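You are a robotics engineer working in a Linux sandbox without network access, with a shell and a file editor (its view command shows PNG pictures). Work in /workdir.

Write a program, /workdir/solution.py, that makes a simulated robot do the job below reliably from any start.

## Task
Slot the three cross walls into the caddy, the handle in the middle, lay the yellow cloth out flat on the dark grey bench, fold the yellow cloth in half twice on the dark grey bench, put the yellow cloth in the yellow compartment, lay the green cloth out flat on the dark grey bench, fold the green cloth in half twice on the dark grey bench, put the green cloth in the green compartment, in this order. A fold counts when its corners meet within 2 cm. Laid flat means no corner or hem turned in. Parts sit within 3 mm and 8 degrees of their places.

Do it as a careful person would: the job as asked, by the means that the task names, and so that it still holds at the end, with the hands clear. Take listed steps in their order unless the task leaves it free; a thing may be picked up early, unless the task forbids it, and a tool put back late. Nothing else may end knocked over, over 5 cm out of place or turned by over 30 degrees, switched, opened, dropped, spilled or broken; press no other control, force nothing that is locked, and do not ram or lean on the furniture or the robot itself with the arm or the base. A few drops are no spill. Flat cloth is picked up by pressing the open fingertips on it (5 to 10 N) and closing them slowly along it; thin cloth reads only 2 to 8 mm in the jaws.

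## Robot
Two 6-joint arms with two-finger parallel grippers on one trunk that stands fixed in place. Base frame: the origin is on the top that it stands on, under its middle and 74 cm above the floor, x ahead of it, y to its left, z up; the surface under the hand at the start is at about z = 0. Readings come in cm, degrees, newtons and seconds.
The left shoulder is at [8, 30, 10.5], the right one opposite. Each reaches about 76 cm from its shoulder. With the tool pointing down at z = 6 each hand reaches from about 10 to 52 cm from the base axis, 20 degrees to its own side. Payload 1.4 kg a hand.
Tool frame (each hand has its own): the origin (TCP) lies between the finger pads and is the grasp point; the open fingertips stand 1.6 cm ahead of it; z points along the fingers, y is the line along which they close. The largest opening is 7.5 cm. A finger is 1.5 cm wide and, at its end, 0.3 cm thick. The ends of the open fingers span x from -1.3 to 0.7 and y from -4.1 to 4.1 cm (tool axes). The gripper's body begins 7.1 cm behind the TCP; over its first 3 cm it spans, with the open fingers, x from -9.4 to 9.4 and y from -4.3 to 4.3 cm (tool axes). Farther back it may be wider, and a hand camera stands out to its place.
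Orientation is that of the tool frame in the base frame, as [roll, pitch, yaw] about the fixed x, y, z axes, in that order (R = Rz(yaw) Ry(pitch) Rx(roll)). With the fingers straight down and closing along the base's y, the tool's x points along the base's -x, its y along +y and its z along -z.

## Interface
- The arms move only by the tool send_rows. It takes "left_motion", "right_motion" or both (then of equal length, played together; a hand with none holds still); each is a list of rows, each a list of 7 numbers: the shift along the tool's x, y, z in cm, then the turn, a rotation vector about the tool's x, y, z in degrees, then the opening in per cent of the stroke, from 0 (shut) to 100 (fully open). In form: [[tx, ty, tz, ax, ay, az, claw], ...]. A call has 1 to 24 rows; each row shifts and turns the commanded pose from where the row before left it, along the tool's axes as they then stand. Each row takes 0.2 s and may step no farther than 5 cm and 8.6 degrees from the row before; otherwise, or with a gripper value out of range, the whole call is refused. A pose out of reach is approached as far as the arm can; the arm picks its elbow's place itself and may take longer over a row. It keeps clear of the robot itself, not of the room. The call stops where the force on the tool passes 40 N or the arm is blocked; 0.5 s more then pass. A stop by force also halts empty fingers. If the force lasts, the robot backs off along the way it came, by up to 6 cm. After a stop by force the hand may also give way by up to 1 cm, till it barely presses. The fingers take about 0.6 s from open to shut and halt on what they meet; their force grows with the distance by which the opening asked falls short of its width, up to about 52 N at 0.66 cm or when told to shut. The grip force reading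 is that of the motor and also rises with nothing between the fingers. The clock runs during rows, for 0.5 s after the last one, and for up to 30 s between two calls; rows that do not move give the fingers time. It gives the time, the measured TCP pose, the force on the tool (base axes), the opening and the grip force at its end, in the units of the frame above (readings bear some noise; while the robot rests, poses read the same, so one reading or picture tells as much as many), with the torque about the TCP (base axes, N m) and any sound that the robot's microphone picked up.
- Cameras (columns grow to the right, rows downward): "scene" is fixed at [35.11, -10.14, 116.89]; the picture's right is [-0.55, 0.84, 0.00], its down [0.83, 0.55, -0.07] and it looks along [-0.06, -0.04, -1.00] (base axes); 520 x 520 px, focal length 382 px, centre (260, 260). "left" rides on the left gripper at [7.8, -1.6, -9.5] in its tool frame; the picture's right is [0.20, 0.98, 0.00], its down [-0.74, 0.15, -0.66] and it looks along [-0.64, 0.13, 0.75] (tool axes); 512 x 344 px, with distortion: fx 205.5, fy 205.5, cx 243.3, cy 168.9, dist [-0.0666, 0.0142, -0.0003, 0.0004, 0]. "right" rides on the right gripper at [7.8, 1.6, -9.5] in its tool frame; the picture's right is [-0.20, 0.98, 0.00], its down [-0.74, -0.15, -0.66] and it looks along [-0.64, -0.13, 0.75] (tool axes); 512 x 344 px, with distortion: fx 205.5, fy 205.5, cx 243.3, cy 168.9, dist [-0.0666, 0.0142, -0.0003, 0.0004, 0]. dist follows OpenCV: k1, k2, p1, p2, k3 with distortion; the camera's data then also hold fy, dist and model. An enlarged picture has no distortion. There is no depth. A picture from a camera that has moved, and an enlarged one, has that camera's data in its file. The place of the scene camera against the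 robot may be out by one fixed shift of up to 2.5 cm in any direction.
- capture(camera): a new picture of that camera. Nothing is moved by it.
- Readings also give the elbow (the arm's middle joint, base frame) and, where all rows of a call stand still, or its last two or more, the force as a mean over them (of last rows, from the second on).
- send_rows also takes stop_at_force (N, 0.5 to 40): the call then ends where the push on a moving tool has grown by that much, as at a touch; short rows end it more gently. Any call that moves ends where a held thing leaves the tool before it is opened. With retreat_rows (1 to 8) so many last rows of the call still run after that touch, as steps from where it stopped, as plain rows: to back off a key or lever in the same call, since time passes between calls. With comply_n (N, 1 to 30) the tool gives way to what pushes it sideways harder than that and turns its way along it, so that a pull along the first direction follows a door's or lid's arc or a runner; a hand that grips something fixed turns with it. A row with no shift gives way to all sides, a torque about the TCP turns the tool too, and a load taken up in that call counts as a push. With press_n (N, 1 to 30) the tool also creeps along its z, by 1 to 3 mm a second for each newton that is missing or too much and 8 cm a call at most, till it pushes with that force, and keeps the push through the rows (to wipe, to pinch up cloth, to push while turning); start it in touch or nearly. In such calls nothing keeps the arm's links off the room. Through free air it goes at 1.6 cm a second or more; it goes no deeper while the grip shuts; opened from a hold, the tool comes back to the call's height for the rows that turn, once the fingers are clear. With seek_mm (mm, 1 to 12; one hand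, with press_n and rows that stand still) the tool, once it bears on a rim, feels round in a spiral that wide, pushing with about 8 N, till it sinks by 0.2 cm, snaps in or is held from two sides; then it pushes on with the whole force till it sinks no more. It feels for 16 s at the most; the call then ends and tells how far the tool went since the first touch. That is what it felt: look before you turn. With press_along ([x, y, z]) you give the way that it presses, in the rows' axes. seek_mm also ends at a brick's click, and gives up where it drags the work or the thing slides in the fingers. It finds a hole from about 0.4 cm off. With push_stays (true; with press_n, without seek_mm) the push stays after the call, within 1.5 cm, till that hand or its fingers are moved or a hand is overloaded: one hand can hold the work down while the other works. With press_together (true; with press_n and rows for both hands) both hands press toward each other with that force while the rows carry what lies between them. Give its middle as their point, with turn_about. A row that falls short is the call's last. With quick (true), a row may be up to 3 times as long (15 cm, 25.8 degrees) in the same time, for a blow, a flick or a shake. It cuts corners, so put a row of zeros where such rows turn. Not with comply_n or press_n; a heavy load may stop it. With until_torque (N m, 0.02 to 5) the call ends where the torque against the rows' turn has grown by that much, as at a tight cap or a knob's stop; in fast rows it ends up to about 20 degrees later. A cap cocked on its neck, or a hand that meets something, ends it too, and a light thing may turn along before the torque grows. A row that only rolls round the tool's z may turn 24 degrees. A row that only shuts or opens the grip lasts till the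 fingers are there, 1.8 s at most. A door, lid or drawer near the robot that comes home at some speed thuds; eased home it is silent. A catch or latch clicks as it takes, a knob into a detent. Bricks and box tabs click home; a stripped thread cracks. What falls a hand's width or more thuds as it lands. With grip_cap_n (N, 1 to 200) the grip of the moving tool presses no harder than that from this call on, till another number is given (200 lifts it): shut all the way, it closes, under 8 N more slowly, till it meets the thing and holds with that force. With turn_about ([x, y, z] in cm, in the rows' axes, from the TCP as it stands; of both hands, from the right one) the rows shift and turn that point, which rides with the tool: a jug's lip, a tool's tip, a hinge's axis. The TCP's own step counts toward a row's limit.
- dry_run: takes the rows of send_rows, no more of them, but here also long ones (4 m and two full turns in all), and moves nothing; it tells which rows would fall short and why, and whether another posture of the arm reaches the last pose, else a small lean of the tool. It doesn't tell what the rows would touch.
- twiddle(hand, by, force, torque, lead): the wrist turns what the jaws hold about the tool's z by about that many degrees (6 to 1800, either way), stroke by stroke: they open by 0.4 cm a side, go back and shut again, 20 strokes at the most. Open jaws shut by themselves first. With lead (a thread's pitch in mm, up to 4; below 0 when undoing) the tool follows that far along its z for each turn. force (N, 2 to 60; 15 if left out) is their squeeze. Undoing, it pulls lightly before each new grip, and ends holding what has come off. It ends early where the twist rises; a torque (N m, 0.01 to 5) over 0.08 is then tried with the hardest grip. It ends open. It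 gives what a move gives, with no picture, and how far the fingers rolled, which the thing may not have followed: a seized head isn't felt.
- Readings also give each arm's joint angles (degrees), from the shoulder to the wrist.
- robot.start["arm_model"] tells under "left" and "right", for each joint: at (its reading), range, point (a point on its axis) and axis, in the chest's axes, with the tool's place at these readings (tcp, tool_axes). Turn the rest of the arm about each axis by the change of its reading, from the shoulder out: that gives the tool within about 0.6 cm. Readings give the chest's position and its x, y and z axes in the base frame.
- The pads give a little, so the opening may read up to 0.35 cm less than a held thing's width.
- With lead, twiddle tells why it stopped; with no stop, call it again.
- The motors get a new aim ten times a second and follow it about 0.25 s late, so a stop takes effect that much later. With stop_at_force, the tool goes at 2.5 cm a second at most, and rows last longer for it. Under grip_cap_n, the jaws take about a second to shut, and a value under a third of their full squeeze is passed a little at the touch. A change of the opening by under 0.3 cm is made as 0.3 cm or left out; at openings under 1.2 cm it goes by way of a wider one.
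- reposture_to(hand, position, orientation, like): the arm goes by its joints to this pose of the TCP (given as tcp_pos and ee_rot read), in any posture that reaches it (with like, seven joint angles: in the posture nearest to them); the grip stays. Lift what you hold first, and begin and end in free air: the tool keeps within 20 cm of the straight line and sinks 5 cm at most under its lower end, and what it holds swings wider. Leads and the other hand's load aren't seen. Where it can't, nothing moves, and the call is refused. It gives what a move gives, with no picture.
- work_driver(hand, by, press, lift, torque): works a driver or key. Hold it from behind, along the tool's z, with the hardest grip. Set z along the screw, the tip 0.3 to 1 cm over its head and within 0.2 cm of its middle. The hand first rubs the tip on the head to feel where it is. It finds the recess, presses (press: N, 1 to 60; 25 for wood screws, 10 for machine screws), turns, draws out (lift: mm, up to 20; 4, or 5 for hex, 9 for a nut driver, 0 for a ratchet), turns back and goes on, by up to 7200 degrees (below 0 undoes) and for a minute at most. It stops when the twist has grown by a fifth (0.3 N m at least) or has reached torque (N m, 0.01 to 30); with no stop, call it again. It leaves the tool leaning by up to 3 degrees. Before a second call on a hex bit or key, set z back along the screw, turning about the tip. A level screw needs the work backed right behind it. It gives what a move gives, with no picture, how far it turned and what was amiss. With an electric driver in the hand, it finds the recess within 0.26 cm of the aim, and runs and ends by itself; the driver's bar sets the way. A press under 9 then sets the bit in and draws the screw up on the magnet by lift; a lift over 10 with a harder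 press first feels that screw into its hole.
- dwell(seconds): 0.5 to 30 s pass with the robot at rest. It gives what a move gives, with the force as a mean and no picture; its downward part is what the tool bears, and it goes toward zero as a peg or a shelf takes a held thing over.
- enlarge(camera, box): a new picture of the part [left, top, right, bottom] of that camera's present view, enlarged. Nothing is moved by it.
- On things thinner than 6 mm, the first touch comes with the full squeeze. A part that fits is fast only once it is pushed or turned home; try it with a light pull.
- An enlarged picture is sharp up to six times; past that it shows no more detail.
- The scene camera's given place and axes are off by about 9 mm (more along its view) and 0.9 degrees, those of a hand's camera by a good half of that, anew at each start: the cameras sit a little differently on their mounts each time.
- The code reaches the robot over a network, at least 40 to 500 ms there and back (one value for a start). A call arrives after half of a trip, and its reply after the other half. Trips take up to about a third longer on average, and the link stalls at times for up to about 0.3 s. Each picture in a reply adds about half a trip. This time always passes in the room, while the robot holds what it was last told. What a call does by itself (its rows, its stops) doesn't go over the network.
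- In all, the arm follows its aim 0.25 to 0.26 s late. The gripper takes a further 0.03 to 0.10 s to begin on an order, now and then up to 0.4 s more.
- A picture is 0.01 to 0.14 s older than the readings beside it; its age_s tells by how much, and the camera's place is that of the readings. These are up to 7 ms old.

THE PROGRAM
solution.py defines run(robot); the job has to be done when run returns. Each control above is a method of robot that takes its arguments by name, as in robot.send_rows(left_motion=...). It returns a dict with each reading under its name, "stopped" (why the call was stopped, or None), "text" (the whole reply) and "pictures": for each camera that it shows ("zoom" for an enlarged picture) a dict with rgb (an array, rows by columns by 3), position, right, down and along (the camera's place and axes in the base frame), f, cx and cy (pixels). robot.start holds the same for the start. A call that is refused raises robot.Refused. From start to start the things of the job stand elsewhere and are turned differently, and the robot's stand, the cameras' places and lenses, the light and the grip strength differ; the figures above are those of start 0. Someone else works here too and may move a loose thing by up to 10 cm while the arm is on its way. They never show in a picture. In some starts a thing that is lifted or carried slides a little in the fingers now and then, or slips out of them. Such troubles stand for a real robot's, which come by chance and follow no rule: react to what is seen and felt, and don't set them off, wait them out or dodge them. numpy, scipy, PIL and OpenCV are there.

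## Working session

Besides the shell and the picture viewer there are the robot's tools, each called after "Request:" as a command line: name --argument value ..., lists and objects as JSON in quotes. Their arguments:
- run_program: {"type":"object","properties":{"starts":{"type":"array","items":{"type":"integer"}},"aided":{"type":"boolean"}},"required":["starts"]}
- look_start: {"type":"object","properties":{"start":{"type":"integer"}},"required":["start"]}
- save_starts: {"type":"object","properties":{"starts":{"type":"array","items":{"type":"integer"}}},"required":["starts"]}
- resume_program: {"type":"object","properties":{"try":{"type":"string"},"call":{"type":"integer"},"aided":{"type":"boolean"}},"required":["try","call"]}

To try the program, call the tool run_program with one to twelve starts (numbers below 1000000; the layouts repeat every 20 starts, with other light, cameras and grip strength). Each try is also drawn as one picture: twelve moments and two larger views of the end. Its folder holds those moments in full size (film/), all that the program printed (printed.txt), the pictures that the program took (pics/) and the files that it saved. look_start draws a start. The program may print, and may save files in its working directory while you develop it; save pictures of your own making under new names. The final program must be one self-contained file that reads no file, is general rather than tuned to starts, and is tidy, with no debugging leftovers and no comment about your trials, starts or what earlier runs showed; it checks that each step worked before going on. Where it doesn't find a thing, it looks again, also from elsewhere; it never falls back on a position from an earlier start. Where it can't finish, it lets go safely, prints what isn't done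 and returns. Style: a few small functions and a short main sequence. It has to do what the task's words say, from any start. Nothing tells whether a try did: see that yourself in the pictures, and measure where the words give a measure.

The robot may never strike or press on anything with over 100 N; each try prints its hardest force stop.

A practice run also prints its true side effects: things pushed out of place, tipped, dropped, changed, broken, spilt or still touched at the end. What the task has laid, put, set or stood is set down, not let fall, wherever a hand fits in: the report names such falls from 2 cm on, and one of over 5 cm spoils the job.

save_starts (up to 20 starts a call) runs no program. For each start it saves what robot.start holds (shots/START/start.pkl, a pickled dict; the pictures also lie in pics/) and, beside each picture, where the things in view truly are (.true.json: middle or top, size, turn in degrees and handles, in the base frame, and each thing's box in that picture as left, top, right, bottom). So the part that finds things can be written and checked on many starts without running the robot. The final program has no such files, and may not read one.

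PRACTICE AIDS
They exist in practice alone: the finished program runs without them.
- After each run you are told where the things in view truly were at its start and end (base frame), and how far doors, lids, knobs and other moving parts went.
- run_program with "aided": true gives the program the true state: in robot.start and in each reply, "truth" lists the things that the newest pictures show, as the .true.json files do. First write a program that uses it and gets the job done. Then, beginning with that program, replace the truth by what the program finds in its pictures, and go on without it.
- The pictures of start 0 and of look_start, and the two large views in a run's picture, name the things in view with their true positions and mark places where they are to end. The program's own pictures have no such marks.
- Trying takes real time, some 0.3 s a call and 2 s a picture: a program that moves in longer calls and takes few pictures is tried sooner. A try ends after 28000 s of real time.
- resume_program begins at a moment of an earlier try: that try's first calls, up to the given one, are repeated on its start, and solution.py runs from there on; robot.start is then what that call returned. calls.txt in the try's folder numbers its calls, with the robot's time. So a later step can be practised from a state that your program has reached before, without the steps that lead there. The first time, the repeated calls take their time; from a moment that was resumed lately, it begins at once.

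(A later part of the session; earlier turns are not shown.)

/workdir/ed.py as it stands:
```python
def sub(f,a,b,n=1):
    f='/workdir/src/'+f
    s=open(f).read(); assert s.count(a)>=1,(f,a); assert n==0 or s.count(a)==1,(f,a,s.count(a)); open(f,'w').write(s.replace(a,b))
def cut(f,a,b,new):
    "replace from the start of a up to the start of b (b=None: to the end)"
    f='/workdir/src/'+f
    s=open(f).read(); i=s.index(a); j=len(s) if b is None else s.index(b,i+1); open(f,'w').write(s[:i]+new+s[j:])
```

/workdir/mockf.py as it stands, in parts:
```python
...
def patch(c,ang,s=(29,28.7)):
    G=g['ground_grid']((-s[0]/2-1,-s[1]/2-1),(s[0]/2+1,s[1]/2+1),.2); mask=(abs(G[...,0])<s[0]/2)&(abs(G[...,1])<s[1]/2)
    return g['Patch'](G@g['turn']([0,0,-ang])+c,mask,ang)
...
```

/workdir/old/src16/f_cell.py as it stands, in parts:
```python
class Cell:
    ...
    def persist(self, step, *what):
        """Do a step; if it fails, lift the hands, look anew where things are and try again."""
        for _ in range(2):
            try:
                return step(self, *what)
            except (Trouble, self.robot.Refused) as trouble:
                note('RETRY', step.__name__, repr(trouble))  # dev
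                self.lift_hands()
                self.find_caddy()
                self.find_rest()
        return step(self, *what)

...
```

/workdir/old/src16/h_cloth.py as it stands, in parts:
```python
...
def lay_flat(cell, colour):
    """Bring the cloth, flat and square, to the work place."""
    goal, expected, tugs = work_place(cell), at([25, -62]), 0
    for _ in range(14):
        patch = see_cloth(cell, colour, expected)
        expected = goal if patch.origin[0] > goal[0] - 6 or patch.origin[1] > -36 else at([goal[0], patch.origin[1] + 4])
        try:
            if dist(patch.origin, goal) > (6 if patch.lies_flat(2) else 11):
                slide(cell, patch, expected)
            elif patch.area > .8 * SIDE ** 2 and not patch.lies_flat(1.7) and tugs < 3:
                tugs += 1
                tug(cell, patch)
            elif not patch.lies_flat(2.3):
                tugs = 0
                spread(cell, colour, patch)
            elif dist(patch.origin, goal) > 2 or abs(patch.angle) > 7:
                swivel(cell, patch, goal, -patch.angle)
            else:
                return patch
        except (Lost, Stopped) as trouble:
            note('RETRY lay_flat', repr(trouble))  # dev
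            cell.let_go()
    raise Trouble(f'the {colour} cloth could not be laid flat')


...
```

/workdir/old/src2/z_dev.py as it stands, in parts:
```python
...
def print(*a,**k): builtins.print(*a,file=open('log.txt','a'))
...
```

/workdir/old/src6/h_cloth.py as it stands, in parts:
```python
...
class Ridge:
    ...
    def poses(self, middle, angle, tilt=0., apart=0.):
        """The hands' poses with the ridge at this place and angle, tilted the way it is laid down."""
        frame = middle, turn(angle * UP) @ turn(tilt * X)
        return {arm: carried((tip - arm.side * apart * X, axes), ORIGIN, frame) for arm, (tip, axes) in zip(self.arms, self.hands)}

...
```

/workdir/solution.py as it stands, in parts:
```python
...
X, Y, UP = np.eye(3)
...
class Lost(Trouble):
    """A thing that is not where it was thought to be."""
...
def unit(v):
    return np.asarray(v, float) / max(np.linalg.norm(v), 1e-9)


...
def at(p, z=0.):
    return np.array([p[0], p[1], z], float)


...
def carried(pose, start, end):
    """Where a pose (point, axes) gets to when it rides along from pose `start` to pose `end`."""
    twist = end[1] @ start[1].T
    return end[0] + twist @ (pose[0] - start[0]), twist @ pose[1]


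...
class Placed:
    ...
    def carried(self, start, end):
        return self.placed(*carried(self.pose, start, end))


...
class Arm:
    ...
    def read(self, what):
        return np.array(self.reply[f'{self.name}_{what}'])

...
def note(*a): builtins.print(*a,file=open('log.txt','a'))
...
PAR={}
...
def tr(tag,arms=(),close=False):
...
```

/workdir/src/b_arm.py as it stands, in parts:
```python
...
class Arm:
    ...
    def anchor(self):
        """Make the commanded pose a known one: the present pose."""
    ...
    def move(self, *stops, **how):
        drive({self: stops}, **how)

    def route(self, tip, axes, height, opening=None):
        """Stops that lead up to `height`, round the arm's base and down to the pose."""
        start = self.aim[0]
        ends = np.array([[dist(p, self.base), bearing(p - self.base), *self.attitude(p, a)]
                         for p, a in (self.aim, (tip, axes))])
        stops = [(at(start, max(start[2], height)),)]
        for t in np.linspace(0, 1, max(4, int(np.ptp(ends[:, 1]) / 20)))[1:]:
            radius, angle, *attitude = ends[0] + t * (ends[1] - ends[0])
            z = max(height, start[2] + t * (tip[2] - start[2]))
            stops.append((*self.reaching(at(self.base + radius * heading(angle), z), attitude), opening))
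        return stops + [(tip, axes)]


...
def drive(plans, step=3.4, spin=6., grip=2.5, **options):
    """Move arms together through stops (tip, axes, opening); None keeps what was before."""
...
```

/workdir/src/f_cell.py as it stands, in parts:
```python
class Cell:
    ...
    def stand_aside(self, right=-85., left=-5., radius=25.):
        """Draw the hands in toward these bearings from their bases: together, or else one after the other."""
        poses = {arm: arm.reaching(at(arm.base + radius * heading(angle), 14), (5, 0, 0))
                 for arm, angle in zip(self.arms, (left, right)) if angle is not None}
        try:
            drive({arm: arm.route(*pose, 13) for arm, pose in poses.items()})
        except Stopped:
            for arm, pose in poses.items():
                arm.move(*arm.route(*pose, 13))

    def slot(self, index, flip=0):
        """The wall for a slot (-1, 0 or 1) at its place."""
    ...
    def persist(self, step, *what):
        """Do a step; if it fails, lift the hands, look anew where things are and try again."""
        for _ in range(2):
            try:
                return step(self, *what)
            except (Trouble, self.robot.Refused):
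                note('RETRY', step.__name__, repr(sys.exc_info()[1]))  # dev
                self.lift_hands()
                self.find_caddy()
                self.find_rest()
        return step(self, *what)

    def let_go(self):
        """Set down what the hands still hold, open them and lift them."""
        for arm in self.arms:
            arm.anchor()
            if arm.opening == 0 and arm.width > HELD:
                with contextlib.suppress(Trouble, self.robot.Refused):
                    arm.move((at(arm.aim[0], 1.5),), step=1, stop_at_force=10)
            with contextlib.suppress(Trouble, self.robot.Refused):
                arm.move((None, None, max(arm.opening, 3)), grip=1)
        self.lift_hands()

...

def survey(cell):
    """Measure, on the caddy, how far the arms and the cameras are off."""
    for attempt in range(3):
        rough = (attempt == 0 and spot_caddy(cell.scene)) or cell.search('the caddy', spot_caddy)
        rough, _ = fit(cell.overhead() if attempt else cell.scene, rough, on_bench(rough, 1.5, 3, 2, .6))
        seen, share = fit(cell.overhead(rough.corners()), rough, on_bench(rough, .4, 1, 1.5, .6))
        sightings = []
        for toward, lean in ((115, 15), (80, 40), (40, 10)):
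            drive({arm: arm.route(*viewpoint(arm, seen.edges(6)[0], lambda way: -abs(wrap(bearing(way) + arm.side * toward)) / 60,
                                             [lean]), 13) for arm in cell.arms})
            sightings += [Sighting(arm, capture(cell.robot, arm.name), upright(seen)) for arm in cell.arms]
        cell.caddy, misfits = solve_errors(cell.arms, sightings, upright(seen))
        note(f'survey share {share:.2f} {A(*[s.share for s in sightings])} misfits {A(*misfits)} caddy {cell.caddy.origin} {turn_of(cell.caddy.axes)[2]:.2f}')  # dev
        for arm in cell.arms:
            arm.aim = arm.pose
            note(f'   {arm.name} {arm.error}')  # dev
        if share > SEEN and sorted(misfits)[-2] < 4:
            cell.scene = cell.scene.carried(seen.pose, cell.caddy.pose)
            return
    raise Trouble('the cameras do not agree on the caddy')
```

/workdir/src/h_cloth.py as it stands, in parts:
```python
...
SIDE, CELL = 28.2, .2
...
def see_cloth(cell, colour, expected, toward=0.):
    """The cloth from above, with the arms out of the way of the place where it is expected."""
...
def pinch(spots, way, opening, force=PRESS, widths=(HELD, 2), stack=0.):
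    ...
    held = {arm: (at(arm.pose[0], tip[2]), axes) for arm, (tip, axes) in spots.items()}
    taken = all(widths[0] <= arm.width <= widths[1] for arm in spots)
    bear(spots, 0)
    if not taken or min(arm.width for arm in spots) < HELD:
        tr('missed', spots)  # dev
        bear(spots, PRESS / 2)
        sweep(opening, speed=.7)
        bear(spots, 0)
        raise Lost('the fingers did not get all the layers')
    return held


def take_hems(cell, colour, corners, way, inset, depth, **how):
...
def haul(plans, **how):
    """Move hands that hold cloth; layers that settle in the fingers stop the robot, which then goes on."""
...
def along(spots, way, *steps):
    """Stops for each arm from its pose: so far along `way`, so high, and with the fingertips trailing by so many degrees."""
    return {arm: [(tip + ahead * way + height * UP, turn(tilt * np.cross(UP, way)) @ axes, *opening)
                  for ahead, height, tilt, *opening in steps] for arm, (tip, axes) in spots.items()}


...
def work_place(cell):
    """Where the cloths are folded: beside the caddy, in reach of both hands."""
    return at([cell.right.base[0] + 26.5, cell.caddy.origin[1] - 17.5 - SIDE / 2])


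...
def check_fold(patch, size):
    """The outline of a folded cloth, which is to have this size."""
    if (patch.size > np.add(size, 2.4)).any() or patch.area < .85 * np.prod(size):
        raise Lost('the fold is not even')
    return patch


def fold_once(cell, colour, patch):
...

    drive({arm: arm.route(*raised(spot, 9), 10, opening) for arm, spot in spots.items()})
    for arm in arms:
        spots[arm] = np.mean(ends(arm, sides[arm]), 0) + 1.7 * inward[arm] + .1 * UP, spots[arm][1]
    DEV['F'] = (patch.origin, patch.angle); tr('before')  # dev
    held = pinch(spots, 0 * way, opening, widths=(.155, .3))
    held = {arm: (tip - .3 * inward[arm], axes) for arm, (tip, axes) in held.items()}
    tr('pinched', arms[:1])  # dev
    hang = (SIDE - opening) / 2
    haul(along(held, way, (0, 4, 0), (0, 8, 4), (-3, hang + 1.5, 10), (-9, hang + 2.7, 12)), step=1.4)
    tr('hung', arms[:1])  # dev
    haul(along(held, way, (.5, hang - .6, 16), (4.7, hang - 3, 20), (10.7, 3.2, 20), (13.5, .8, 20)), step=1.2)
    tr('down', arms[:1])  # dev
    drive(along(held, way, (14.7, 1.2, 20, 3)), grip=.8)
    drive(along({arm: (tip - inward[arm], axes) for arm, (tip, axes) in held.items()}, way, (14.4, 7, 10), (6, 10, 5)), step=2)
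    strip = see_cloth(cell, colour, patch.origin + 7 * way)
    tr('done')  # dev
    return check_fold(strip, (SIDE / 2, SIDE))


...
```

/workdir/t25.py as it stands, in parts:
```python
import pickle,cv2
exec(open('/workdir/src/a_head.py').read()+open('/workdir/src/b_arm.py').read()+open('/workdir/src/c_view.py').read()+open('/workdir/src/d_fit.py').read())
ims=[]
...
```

```bash
cd /workdir && PYTHONPATH=. python3 - <<'E'
from ed import *
cut('h_cloth.py',"    hang = (SIDE - opening) / 2\n","    tr('done')  # dev\n    return check_fold(strip","""    hang, place = (SIDE - opening) / 2, work_place(cell) + 1.5 * X
    haul(along(held, way, (0, 4, 0), (0, 8, 4), (-3, hang + 1.5, 10)), step=1.4)
    middle = at(np.mean([tip for tip, _ in held.values()], 0))
    held = {arm: carried(pose, (middle, patch.axes), (place, np.eye(3))) for arm, pose in held.items()}
    DEV['F'] = (place, 0)  # dev
    haul(along(held, -X, (-9, hang + 2.7, 12)), step=1.4)
    tr('hung', arms[:1])  # dev
    haul(along(held, -X, (.5, hang - .6, 16), (4.7, hang - 3, 20), (10.7, 3.2, 20), (13.5, .8, 20)), step=1.2)
    tr('down', arms[:1])  # dev
    drive(along(held, -X, (14.7, 1.2, 20, 3)), grip=.8)
    drive(along({arm: (tip + arm.side * Y, axes) for arm, (tip, axes) in held.items()}, -X, (14.4, 7, 10), (6, 10, 5)), step=2)
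    strip = see_cloth(cell, colour, place - 7 * X)
""")
sub('f_cell.py','''            for arm, pose in poses.items():
                arm.move(*arm.route(*pose, 13))
''','''            for arm, pose in poses.items():
                arm.lift()
                arm.move(*arm.route(*pose, 13))
''')
cut('f_cell.py','''        self.lift_hands()

    def lift_hands(self):''','''def survey''','''        self.lift_hands()

    def lift_hands(self):
        for arm in self.arms:
            arm.lift()


''')
sub('b_arm.py','''    def route(self, tip''','''    def lift(self):
        """Raise the hand clear of the bench; if the other arm is in the way, draw back from it first."""
        for away in (0, 8):
            self.anchor()
            tip = self.aim[0] + away * (unit(at(self.aim[0] - self.other.base)) + UP / 4)
            with contextlib.suppress(Trouble, self.robot.Refused):
                return self.move((tip,), (at(tip, max(tip[2], 12)),), step=1.5)

    def route(self, tip''')
E
cat > final.sh <<'E'
cd /workdir; cat src/[a-y]_*.py | grep -v '# dev$' > solution.py
E
bash mk.sh e43.py; (SP=28.4 python3 mockc.py 300 0 5) 2>&1 | tail -30; cat mockf.py | head -30
```

```text
All done.
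0 l 196 t=293.8
## yellow_in call 295 t=479.4
## green_flat call 388 t=663.2
## green_once call 404 t=706.6
## green_twice call 429 t=752.6
## green_in call 528 t=938.2
== move rest [ -5.52 -43.07   0.75] [ -0.     0.   -10.26] -> [ 22.3  -14.16   0.75] [ -0.     0.   -30.38]
## end call 635 t=1157.2

All done.
5 93 t=287.8
## yellow_in call 292 t=473.2
## green_flat call 385 t=656.8
## green_once call 401 t=700.0
## green_twice call 426 t=746.2
## green_in call 525 t=931.6
== move rest [ -5.12 -40.46   0.75] [ -0.     0.   -45.61] -> [ 26.81 -22.21   0.75] [  -0.      0.   -106.16]
## end call 632 t=1152.8

# where can the first fold be made?
import sys,pickle,os,numpy as np
from mock import Mock
g={}; exec(open('/workdir/solution.py').read(),g); m=Mock(0); os.makedirs('/tmp/mockf',exist_ok=True); os.chdir('/tmp/mockf')
g['Arm'].width=property(lambda a:.4)
def patch(c,ang,s=(29,28.7)):
    G=g['ground_grid']((-s[0]/2-1,-s[1]/2-1),(s[0]/2+1,s[1]/2+1),.2); mask=(abs(G[...,0])<s[0]/2)&(abs(G[...,1])<s[1]/2)
    return g['Patch'](G@g['turn']([0,0,-ang])+c,mask,ang)
g['sight_hem']=lambda cell,v,c,corner,o,i,s,d=0,whole=1:corner+i*s; g['tr']=g['log']=g['check_fold']=g['see_cloth']=lambda *a:None
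import copy
Mock0=lambda:copy.copy(m)
for ang in (-12,-6,0,6,12):
    print('angle',ang)
    for dx in (4,2,0,-2,-4):
        row=''
        for dy in (4,2,0,-2,-4):
            cell=g['Cell'](Mock0()); cell.stand_aside()
            try: g['fold_once'](cell,'yellow',patch(np.array([32.5+dx,-26.1+dy,0]),ang)); cell.stand_aside(); row+='  ok '
            except g['Trouble'] as e: row+='  '+str(e)[4]+'  '
        print(dx,row)
```

```bash
cd /workdir && sed -i 's/property(lambda a:.4)/property(lambda a:.28)/' mockf.py && python3 mockf.py; grep -n -A2 "except (" src/[f-i]_*.py
```

```text
angle -12
src/f_cell.py:72:            except (Trouble, self.robot.Refused):
src/f_cell.py-73-                note('RETRY', step.__name__, repr(sys.exc_info()[1]))  # dev
src/f_cell.py-74-                self.lift_hands()
--
src/h_cloth.py:365:        except (Lost, Stopped):
src/h_cloth.py-366-            note('RETRY lay_flat', repr(sys.exc_info()[1]))  # dev
src/h_cloth.py-367-            cell.let_go()
--
src/h_cloth.py:436:        except (Lost, Stopped):
src/h_cloth.py-437-            note('RETRY twice', repr(sys.exc_info()[1]))  # dev
src/h_cloth.py-438-            if attempt == 3:
--
src/h_cloth.py:518:        except (Lost, Stopped):
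src/h_cloth.py-519-            note('RETRY put_in', repr(sys.exc_info()[1]))  # dev
src/h_cloth.py-520-            cell.let_go()
--
src/i_main.py:16:        except (Lost, Stopped):
src/i_main.py-17-            note('RETRY fold', repr(sys.exc_info()[1]))  # dev
src/i_main.py-18-            cell.let_go()Traceback (most recent call last):
  File "/workdir/mockf.py", line 18, in <module>
    try: g['fold_once'](cell,'yellow',patch(np.array([32.5+dx,-26.1+dy,0]),ang)); cell.stand_aside(); row+='  ok '
         ~~~~~~~~~~~~~~^^^^^^^^^^^^^^^^^^^^^^^^^^^^^^^^^^^^^^^^^^^^^^^^^^^^^^^^^
  File "<string>", line 1514, in fold_once
  File "<string>", line 1456, in work_place
AttributeError: 'NoneType' object has no attribute 'origin'
```

```bash
cd /workdir && sed -i "s/cell=g\['Cell'\](Mock0()); /cell=g['Cell'](Mock0()); cell.caddy=g['CADDY'].placed([26,5.5,0],np.eye(3)); /" mockf.py && python3 mockf.py; PYTHONPATH=. python3 - <<'E'
from ed import *
sub('f_cell.py','''            except (Trouble, self.robot.Refused):
                note('RETRY', step.__name__, repr(sys.exc_info()[1]))  # dev
''','''            except (Trouble, self.robot.Refused) as trouble:
                note('RETRY', step.__name__, repr(sys.exc_info()[1]))  # dev
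                print(f'Trying again: {trouble}.')
''')
sub('f_cell.py','''    def let_go(self):''','''    def recover(self, trouble):
        """Free the hands for another try."""
        note('RETRY', repr(trouble))  # dev
        print(f'Trying again: {trouble}.')
        self.let_go()

    def let_go(self):''')
sub('h_cloth.py','''        except (Lost, Stopped):
            note('RETRY lay_flat', repr(sys.exc_info()[1]))  # dev
            cell.let_go()
''','''        except (Lost, Stopped) as trouble:
            cell.recover(trouble)
''')
sub('h_cloth.py','''        except (Lost, Stopped):
            note('RETRY twice', repr(sys.exc_info()[1]))  # dev
            if attempt == 3:
                raise
            cell.let_go()
''','''        except (Lost, Stopped) as trouble:
            if attempt == 3:
                raise
            cell.recover(trouble)
''')
sub('h_cloth.py','''        except (Lost, Stopped):
            note('RETRY put_in', repr(sys.exc_info()[1]))  # dev
            cell.let_go()
''','''        except (Lost, Stopped) as trouble:
            cell.recover(trouble)
''')
sub('i_main.py','''        except (Lost, Stopped):
            note('RETRY fold', repr(sys.exc_info()[1]))  # dev
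            cell.let_go()
''','''        except (Lost, Stopped) as trouble:
            cell.recover(trouble)
''')
sub('h_cloth.py',"""raise Lost('the fingers did not get all the layers')


def draw_in""","""raise Lost('the fingers did not get the whole fold')


def draw_in""")
sub('h_cloth.py',"raise Lost('the fingers did not get all the layers')","raise Lost(f'the pinch reads {[arm.width for arm in spots]} cm')") if 0 else None
E
cat > lint.py <<'E'
import ast,builtins,sys,symtable,re
src=open('/workdir/solution.py').read(); tree=ast.parse(src)
g={}; exec(src,g)
names={n.id for n in ast.walk(tree) if isinstance(n,ast.Name) and isinstance(n.ctx,ast.Load)}|{n.attr for n in ast.walk(tree) if isinstance(n,ast.Attribute) and isinstance(n.ctx,ast.Load)}
def walk(t):
    for s in t.get_symbols():
        if s.is_global() and s.is_referenced() and s.get_name() not in g and not hasattr(builtins,s.get_name()): print('UNDEFINED',s.get_name(),'in',t.get_name())
    for c in t.get_children(): walk(c)
walk(symtable.symtable(src,'s','exec'))
print('unused globals',[k for k in g if k not in names and not k.startswith('__') and k!='run'])
for f in ast.walk(tree):
    if isinstance(f,ast.FunctionDef):
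        if f.name not in names and not f.name.startswith('__') and f.name!='run': print('unused def',f.name)
        loads={n.id for n in ast.walk(f) if isinstance(n,ast.Name) and isinstance(n.ctx,ast.Load)}
        stores={n.id for n in ast.walk(f) if isinstance(n,ast.Name) and isinstance(n.ctx,ast.Store)}|{a.arg for a in f.args.args}
        u=stores-loads-{'_','self'}
        if u: print('unused in',f.name,u)
print('lines',src.count('\n'),'longest',max(map(len,src.split('\n'))), 'dev' , re.findall(r'\b(?:dev|DEV|note|PAR)\b',src))
E
bash final.sh; python3 lint.py; sed -n '/^def fold_once/,/^def blade/p' solution.py
```

```text
angle -12
4   ok   ok   ok   ok   ok 
2   ok   ok   ok   ok   ok 
0   ok   ok   ok   ok   ok 
-2   ok   ok   ok   ok   ok 
-4   ok   ok   ok   ok   ok 
angle -6
4   ok   ok   ok   ok   ok 
2   ok   ok   ok   ok   ok 
0   ok   ok   ok   ok   ok 
-2   ok   ok   ok   ok   ok 
-4   ok   ok   ok   ok   ok 
angle 0
4   ok   ok   ok   ok   ok 
2   ok   ok   ok   ok   ok 
0   ok   ok   ok   ok   ok 
-2   ok   ok   ok   ok   ok 
-4   ok   ok   ok   ok   ok 
angle 6
4   ok   ok   ok   ok   ok 
2   ok   ok   ok   ok   ok 
0   ok   ok   ok   ok   ok 
-2   ok   ok   ok   ok   ok 
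-4   ok   ok   ok   ok   ok 
angle 12
4   ok   ok   ok   ok   ok 
2   ok   ok   ok   ok   ok 
0   ok   ok   ok   ok   ok 
-2   ok   ok   ok   ok   ok 
-4   ok   ok   ok   ok   ok 
UNDEFINED side in top
UNDEFINED x in top
UNDEFINED z in top
UNDEFINED end in top
UNDEFINED a in top
UNDEFINED b in top
unused globals []
unused in scoop {'depth'}
unused def ground
lines 1633 longest 136 dev []
def fold_once(cell, colour, patch):
    """Pinch up the cloth's middle line at both ends, lift it till the halves hang together, and lay them down.
    Gives the strip, with its x toward the hems."""
    arms, way, opening = cell.arms, -patch.axes[:, 0], 5.
    inward = {arm: -arm.side * patch.axes[:, 1] for arm in arms}
    sides = dict(zip(arms, (patch.corners[[0, 1]], patch.corners[[3, 2]])))
    spots = {arm: (sides[arm].mean(0), tool(patch.angle - 90, lean)) for arm, lean in zip(arms, (20, 8))}

    def ends(arm, corners):
        view = look(arm)
        return [sight_hem(cell, view, colour, corner, end * way, inward[arm], .3) for corner, end in zip(corners, (-1, 1))]

    drive({arm: arm.route(*raised(spot, 9), 10, opening) for arm, spot in spots.items()})
    for arm in arms:
        spots[arm] = np.mean(ends(arm, sides[arm]), 0) + 1.7 * inward[arm] + .1 * UP, spots[arm][1]
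    held = pinch(spots, 0 * way, opening, widths=(.155, .3))
    held = {arm: (tip - .3 * inward[arm], axes) for arm, (tip, axes) in held.items()}
    hang, place = (SIDE - opening) / 2, work_place(cell) + 1.5 * X
    haul(along(held, way, (0, 4, 0), (0, 8, 4), (-3, hang + 1.5, 10)), step=1.4)
    middle = at(np.mean([tip for tip, _ in held.values()], 0))
    held = {arm: carried(pose, (middle, patch.axes), (place, np.eye(3))) for arm, pose in held.items()}
    haul(along(held, -X, (-9, hang + 2.7, 12)), step=1.4)
    haul(along(held, -X, (.5, hang - .6, 16), (4.7, hang - 3, 20), (10.7, 3.2, 20), (13.5, .8, 20)), step=1.2)
    drive(along(held, -X, (14.7, 1.2, 20, 3)), grip=.8)
    drive(along({arm: (tip + arm.side * Y, axes) for arm, (tip, axes) in held.items()}, -X, (14.4, 7, 10), (6, 10, 5)), step=2)
    strip = see_cloth(cell, colour, place - 7 * X)
    return check_fold(strip, (SIDE / 2, SIDE))


def take_end(cell, colour, strip, inset, depth):
    """Pinch up the strip's right end near its two corners, while the left hand pins the other end."""
    way, inward = -strip.axes[:, 1], -strip.axes[:, 0]
    pin(cell.left, (strip.corners[3] + 2.5 * inward - 2 * way + .1 * UP, tool(bearing(-way), 20)))
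    try:
        held = take_hems(cell, colour, {cell.right: (strip.corners[0], tool(bearing(inward), 5))}, way, inset, depth,
                         force=11, widths=(.26, .95), stack=.15)
        haul(along(held, way, (1.7, 3.3, 3)), step=1.4)
        return held[cell.right]
    finally:
        unpin(cell.left)
        cell.stand_aside(right=None)


def fold_twice(cell, colour, patch):
    """Carry the strip's right end over and lay it on the left end, corners on corners."""
    arm, inset, depth = cell.right, 4., 4.3
    for attempt in itertools.count():
        patch = bring(cell, colour, patch, work_place(cell), -180, 3)
        try:
            start, axes = take_end(cell, colour, patch, inset, depth)
            break
        except (Lost, Stopped) as trouble:
            if attempt == 3:
                raise
            cell.recover(trouble)
            patch = see_cloth(cell, colour, work_place(cell), -180)
    way, inward, corner = -patch.axes[:, 1], -patch.axes[:, 0], patch.corners[3]
    haul(along({arm: (start, axes)}, way, (4.5, 6.3, 5), (7.7, 8.3, 7), (10.4, 9, 9)), step=1.4)
    for doubt, *steps in ((6, (-11, 8.8, 18), (-8.1, 6.9, 18)), (2.5, (-6.2, 4.8, 18), (-4.7, 2.7, 18)), (1.5, (-depth, 1.5, 18))):
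        with contextlib.suppress(Lost):
            shift = sight_hem(cell, look(arm), colour, corner, way, inward, .3, doubt, whole=False) - .3 * inward - corner
            corner = corner + (shift if arm.aim[0][2] > 5 else shift @ way * way)  # low down, the fold no longer rolls sideways
        hem = {arm: (corner + (inset + .15) * inward, axes)}
        haul(along(hem, way, *steps), step=1.2)
    lay_hems(hem, way, depth)
    edge = {arm: (corner + 1.5 * inward, axes)}
    drive(along(edge, way, (-7, 4.5, 0), (-7, 1.5, 0)), step=1.5)
    iron(edge, way)
    arm.move((corner - 10 * way + inward + 11 * UP,), step=2.5)
    packet = see_cloth(cell, colour, patch.origin + 7 * way, bearing(-way))
    return check_fold(packet, (SIDE / 2, SIDE / 2))


def blade(yaw, lean):
```

```bash
cd /workdir; grep -n '# dev$' src/[a-y]_*.py | cut -c1-260; cat final.sh; wc -l src/*.py
```

```text
src/f_cell.py:43:        note(f'   locate share {share:.2f} moved {found.origin - body.origin} {turn_of(found.axes @ body.axes.T)}')  # dev
src/f_cell.py:44:        keep(view, [found], self.screens() + list(others))  # dev
src/f_cell.py:73:                note('RETRY', step.__name__, repr(sys.exc_info()[1]))  # dev
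src/f_cell.py:82:        note('RETRY', repr(trouble))  # dev
src/f_cell.py:114:        note(f'survey share {share:.2f} {A(*[s.share for s in sightings])} misfits {A(*misfits)} caddy {cell.caddy.origin} {turn_of(cell.caddy.axes)[2]:.2f}')  # dev
src/f_cell.py:117:            note(f'   {arm.name} {arm.error}')  # dev
src/g_walls.py:36:    log(arm, 'before grip')  # dev
src/g_walls.py:38:    log(arm, 'gripped')  # dev
src/g_walls.py:53:        note(f'   watch share {share:.2f} {cell.watched.origin - cell.caddy.origin} {turn_of(cell.watched.axes @ cell.caddy.axes.T)}')  # dev
src/g_walls.py:54:        keep(view, [cell.watched], cell.screens())  # dev
src/g_walls.py:72:    keep(view, [cell.watched], others)  # dev
src/g_walls.py:79:    note(f'   shares {fits[0][1]:.2f} {fits[1][1]:.2f} {share:.2f} moved {(found.origin - wall.origin) @ wall.axes} {turn_of(wall.axes.T @ found.axes)}')  # dev
src/g_walls.py:80:    keep(view, [found], [caddy] + cell.screens())  # dev
src/g_walls.py:105:    note('  levelling', pose[0])  # dev
src/g_walls.py:109:    log(arm, 'levelled')  # dev
src/g_walls.py:122:        note(f'  align off {offset_of(held, over)} true {true_wall(cell, goal)}')  # dev
src/g_walls.py:135:    log(arm, 'mouth')  # dev
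src/g_walls.py:139:    log(arm, 'half down')  # dev
src/g_walls.py:143:    note(f'  half off {offset_of(seen, seat)} {(seen.origin - seat.origin) @ seat.axes} true {true_wall(cell, seat)}')  # dev
src/g_walls.py:157:        note(f'  sunk {back:.2f} {front:.2f} {(seen.origin - seat.origin) @ seat.axes} true {true_wall(cell, seat)}')  # dev
src/g_walls.py:193:        note(f'  stuck drift {drift:.2f} true {true_wall(cell, goal)}')  # dev
src/g_walls.py:217:    note(f'== slot {index} place {place} grasp {grasp[0]} lean {np.degrees(np.arcsin(grasp[1][0, 2])):.0f}')  # dev
src/g_walls.py:233:    note(f'  released {true_wall(cell, cell.slot(index))}')  # dev
src/g_walls.py:248:    note(f'== move rest {start[0]} {arm.attitude(*start)} -> {end[0]} {arm.attitude(*end)}')  # dev
src/h_cloth.py:77:            note(f'  see {colour} at {patch.origin[:2]} {patch.angle:.1f} size {patch.size} area {patch.area:.0f} bow {patch.bow} sides {patch.sides} fill {A(*[patch.filled(c, 2.5) for c in patch.corners])} {true_cloth(cell, colour, patch)}')
src/h_cloth.py:78:            keep_patch(view, patch)  # dev
src/h_cloth.py:100:    im = view.rgb.copy(); [cv2.circle(im, tuple(int(x) for x in view.pixels(p + .2 * UP)), 3, (255, 0, 255), 1) for p in (tip, found)]; keep_image(im, 's')  # dev
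src/h_cloth.py:101:    note(f'   hem {(found - expected)[:2]} hidden {hidden} held {view.holds(view.pixels(ring)).all()}')  # dev
src/h_cloth.py:131:    for arm in spots: log(arm, 'touch')  # dev
src/h_cloth.py:139:            log(arm, f'level {moment:.2f} push {arm.push:.1f}')  # dev
src/h_cloth.py:171:    for arm in spots: log(arm, 'pinched')  # dev
src/h_cloth.py:176:        tr('missed', spots)  # dev
src/h_cloth.py:195:    tr('before')  # dev
src/h_cloth.py:198:    tr('pinched', corners)  # dev
src/h_cloth.py:268:    note(f' slide {patch.origin} -> {goal} by {by:.0f} cost {min(found)[0]:.0f} path {min(found)[2][[0, -1], :2].ravel()}')  # dev
src/h_cloth.py:277:    note(f' tug {tip}')  # dev
src/h_cloth.py:290:    log(arm, f'swivelled {by:.0f}')  # dev
src/h_cloth.py:312:    note(f' spread {left} {right} angle {angle:.0f}'); DEV['F'] = (place, 0); keep_patch(DEV['view'], patch, [left, right])  # dev
src/h_cloth.py:326:        note(f'   span {span:.1f} taut {taut:.1f} w {[a.width for a in arms]}')  # dev
src/h_cloth.py:330:    tr('hung', arms); keep_image(cell.overhead().rgb, 'h')  # dev
src/h_cloth.py:392:    DEV['F'] = (patch.origin, patch.angle); tr('before')  # dev
src/h_cloth.py:395:    tr('pinched', arms[:1])  # dev
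src/h_cloth.py:400:    DEV['F'] = (place, 0)  # dev
src/h_cloth.py:402:    tr('hung', arms[:1])  # dev
src/h_cloth.py:404:    tr('down', arms[:1])  # dev
src/h_cloth.py:408:    tr('done')  # dev
src/h_cloth.py:431:        DEV['F'] = (patch.origin, patch.angle + 90)  # dev
src/h_cloth.py:441:    tr('unpinned', [arm])  # dev
src/h_cloth.py:447:        tr(f'sight{doubt}')  # dev
src/h_cloth.py:450:    tr('down', [arm])  # dev
src/h_cloth.py:455:    tr('ironed', [arm])  # dev
src/h_cloth.py:458:    tr('done')  # dev
src/h_cloth.py:478:    bear([left], 3); log(left, 'down'); tr('before')  # dev
src/h_cloth.py:480:    right.move((right.aim[0] + (gap + depth) * way,), step=.5); log(right, 'pushed'); tr('under', [left])  # dev
src/h_cloth.py:484:    log(left, 'gripped'); tr('pinched', [left])  # dev
src/h_cloth.py:496:    DEV['F'] = (middle, yaw + 90)  # dev
src/h_cloth.py:505:    stage(cell, colour, 'in', p=patch)  # dev
src/h_cloth.py:512:        DEV['F'] = (patch.origin, patch.angle)  # dev
src/h_cloth.py:519:        keep_image(cell.overhead(cell.caddy.corners()).rgb, 'e'); tr('done')  # dev
src/i_main.py:10:            stage(cell, colour, 'flat')  # dev
src/i_main.py:12:            stage(cell, colour, 'once', p=patch)  # dev
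src/i_main.py:14:            stage(cell, colour, 'twice', p=strip)  # dev
src/i_main.py:39:    DEV['cell'] = cell  # dev
src/i_main.py:44:            note('TROUBLE', traceback.format_exc())  # dev
src/i_main.py:48:    mark(cell, 'end')  # dev
cd /workdir; cat src/[a-y]_*.py | grep -v '# dev$' > solution.py
   98 src/a_head.py
  238 src/b_arm.py
   99 src/c_view.py
  234 src/d_fit.py
   67 src/e_calibrate.py
  121 src/f_cell.py
  267 src/g_walls.py
  525 src/h_cloth.py
   49 src/i_main.py
  119 src/z_dev.py
 1817 total
```

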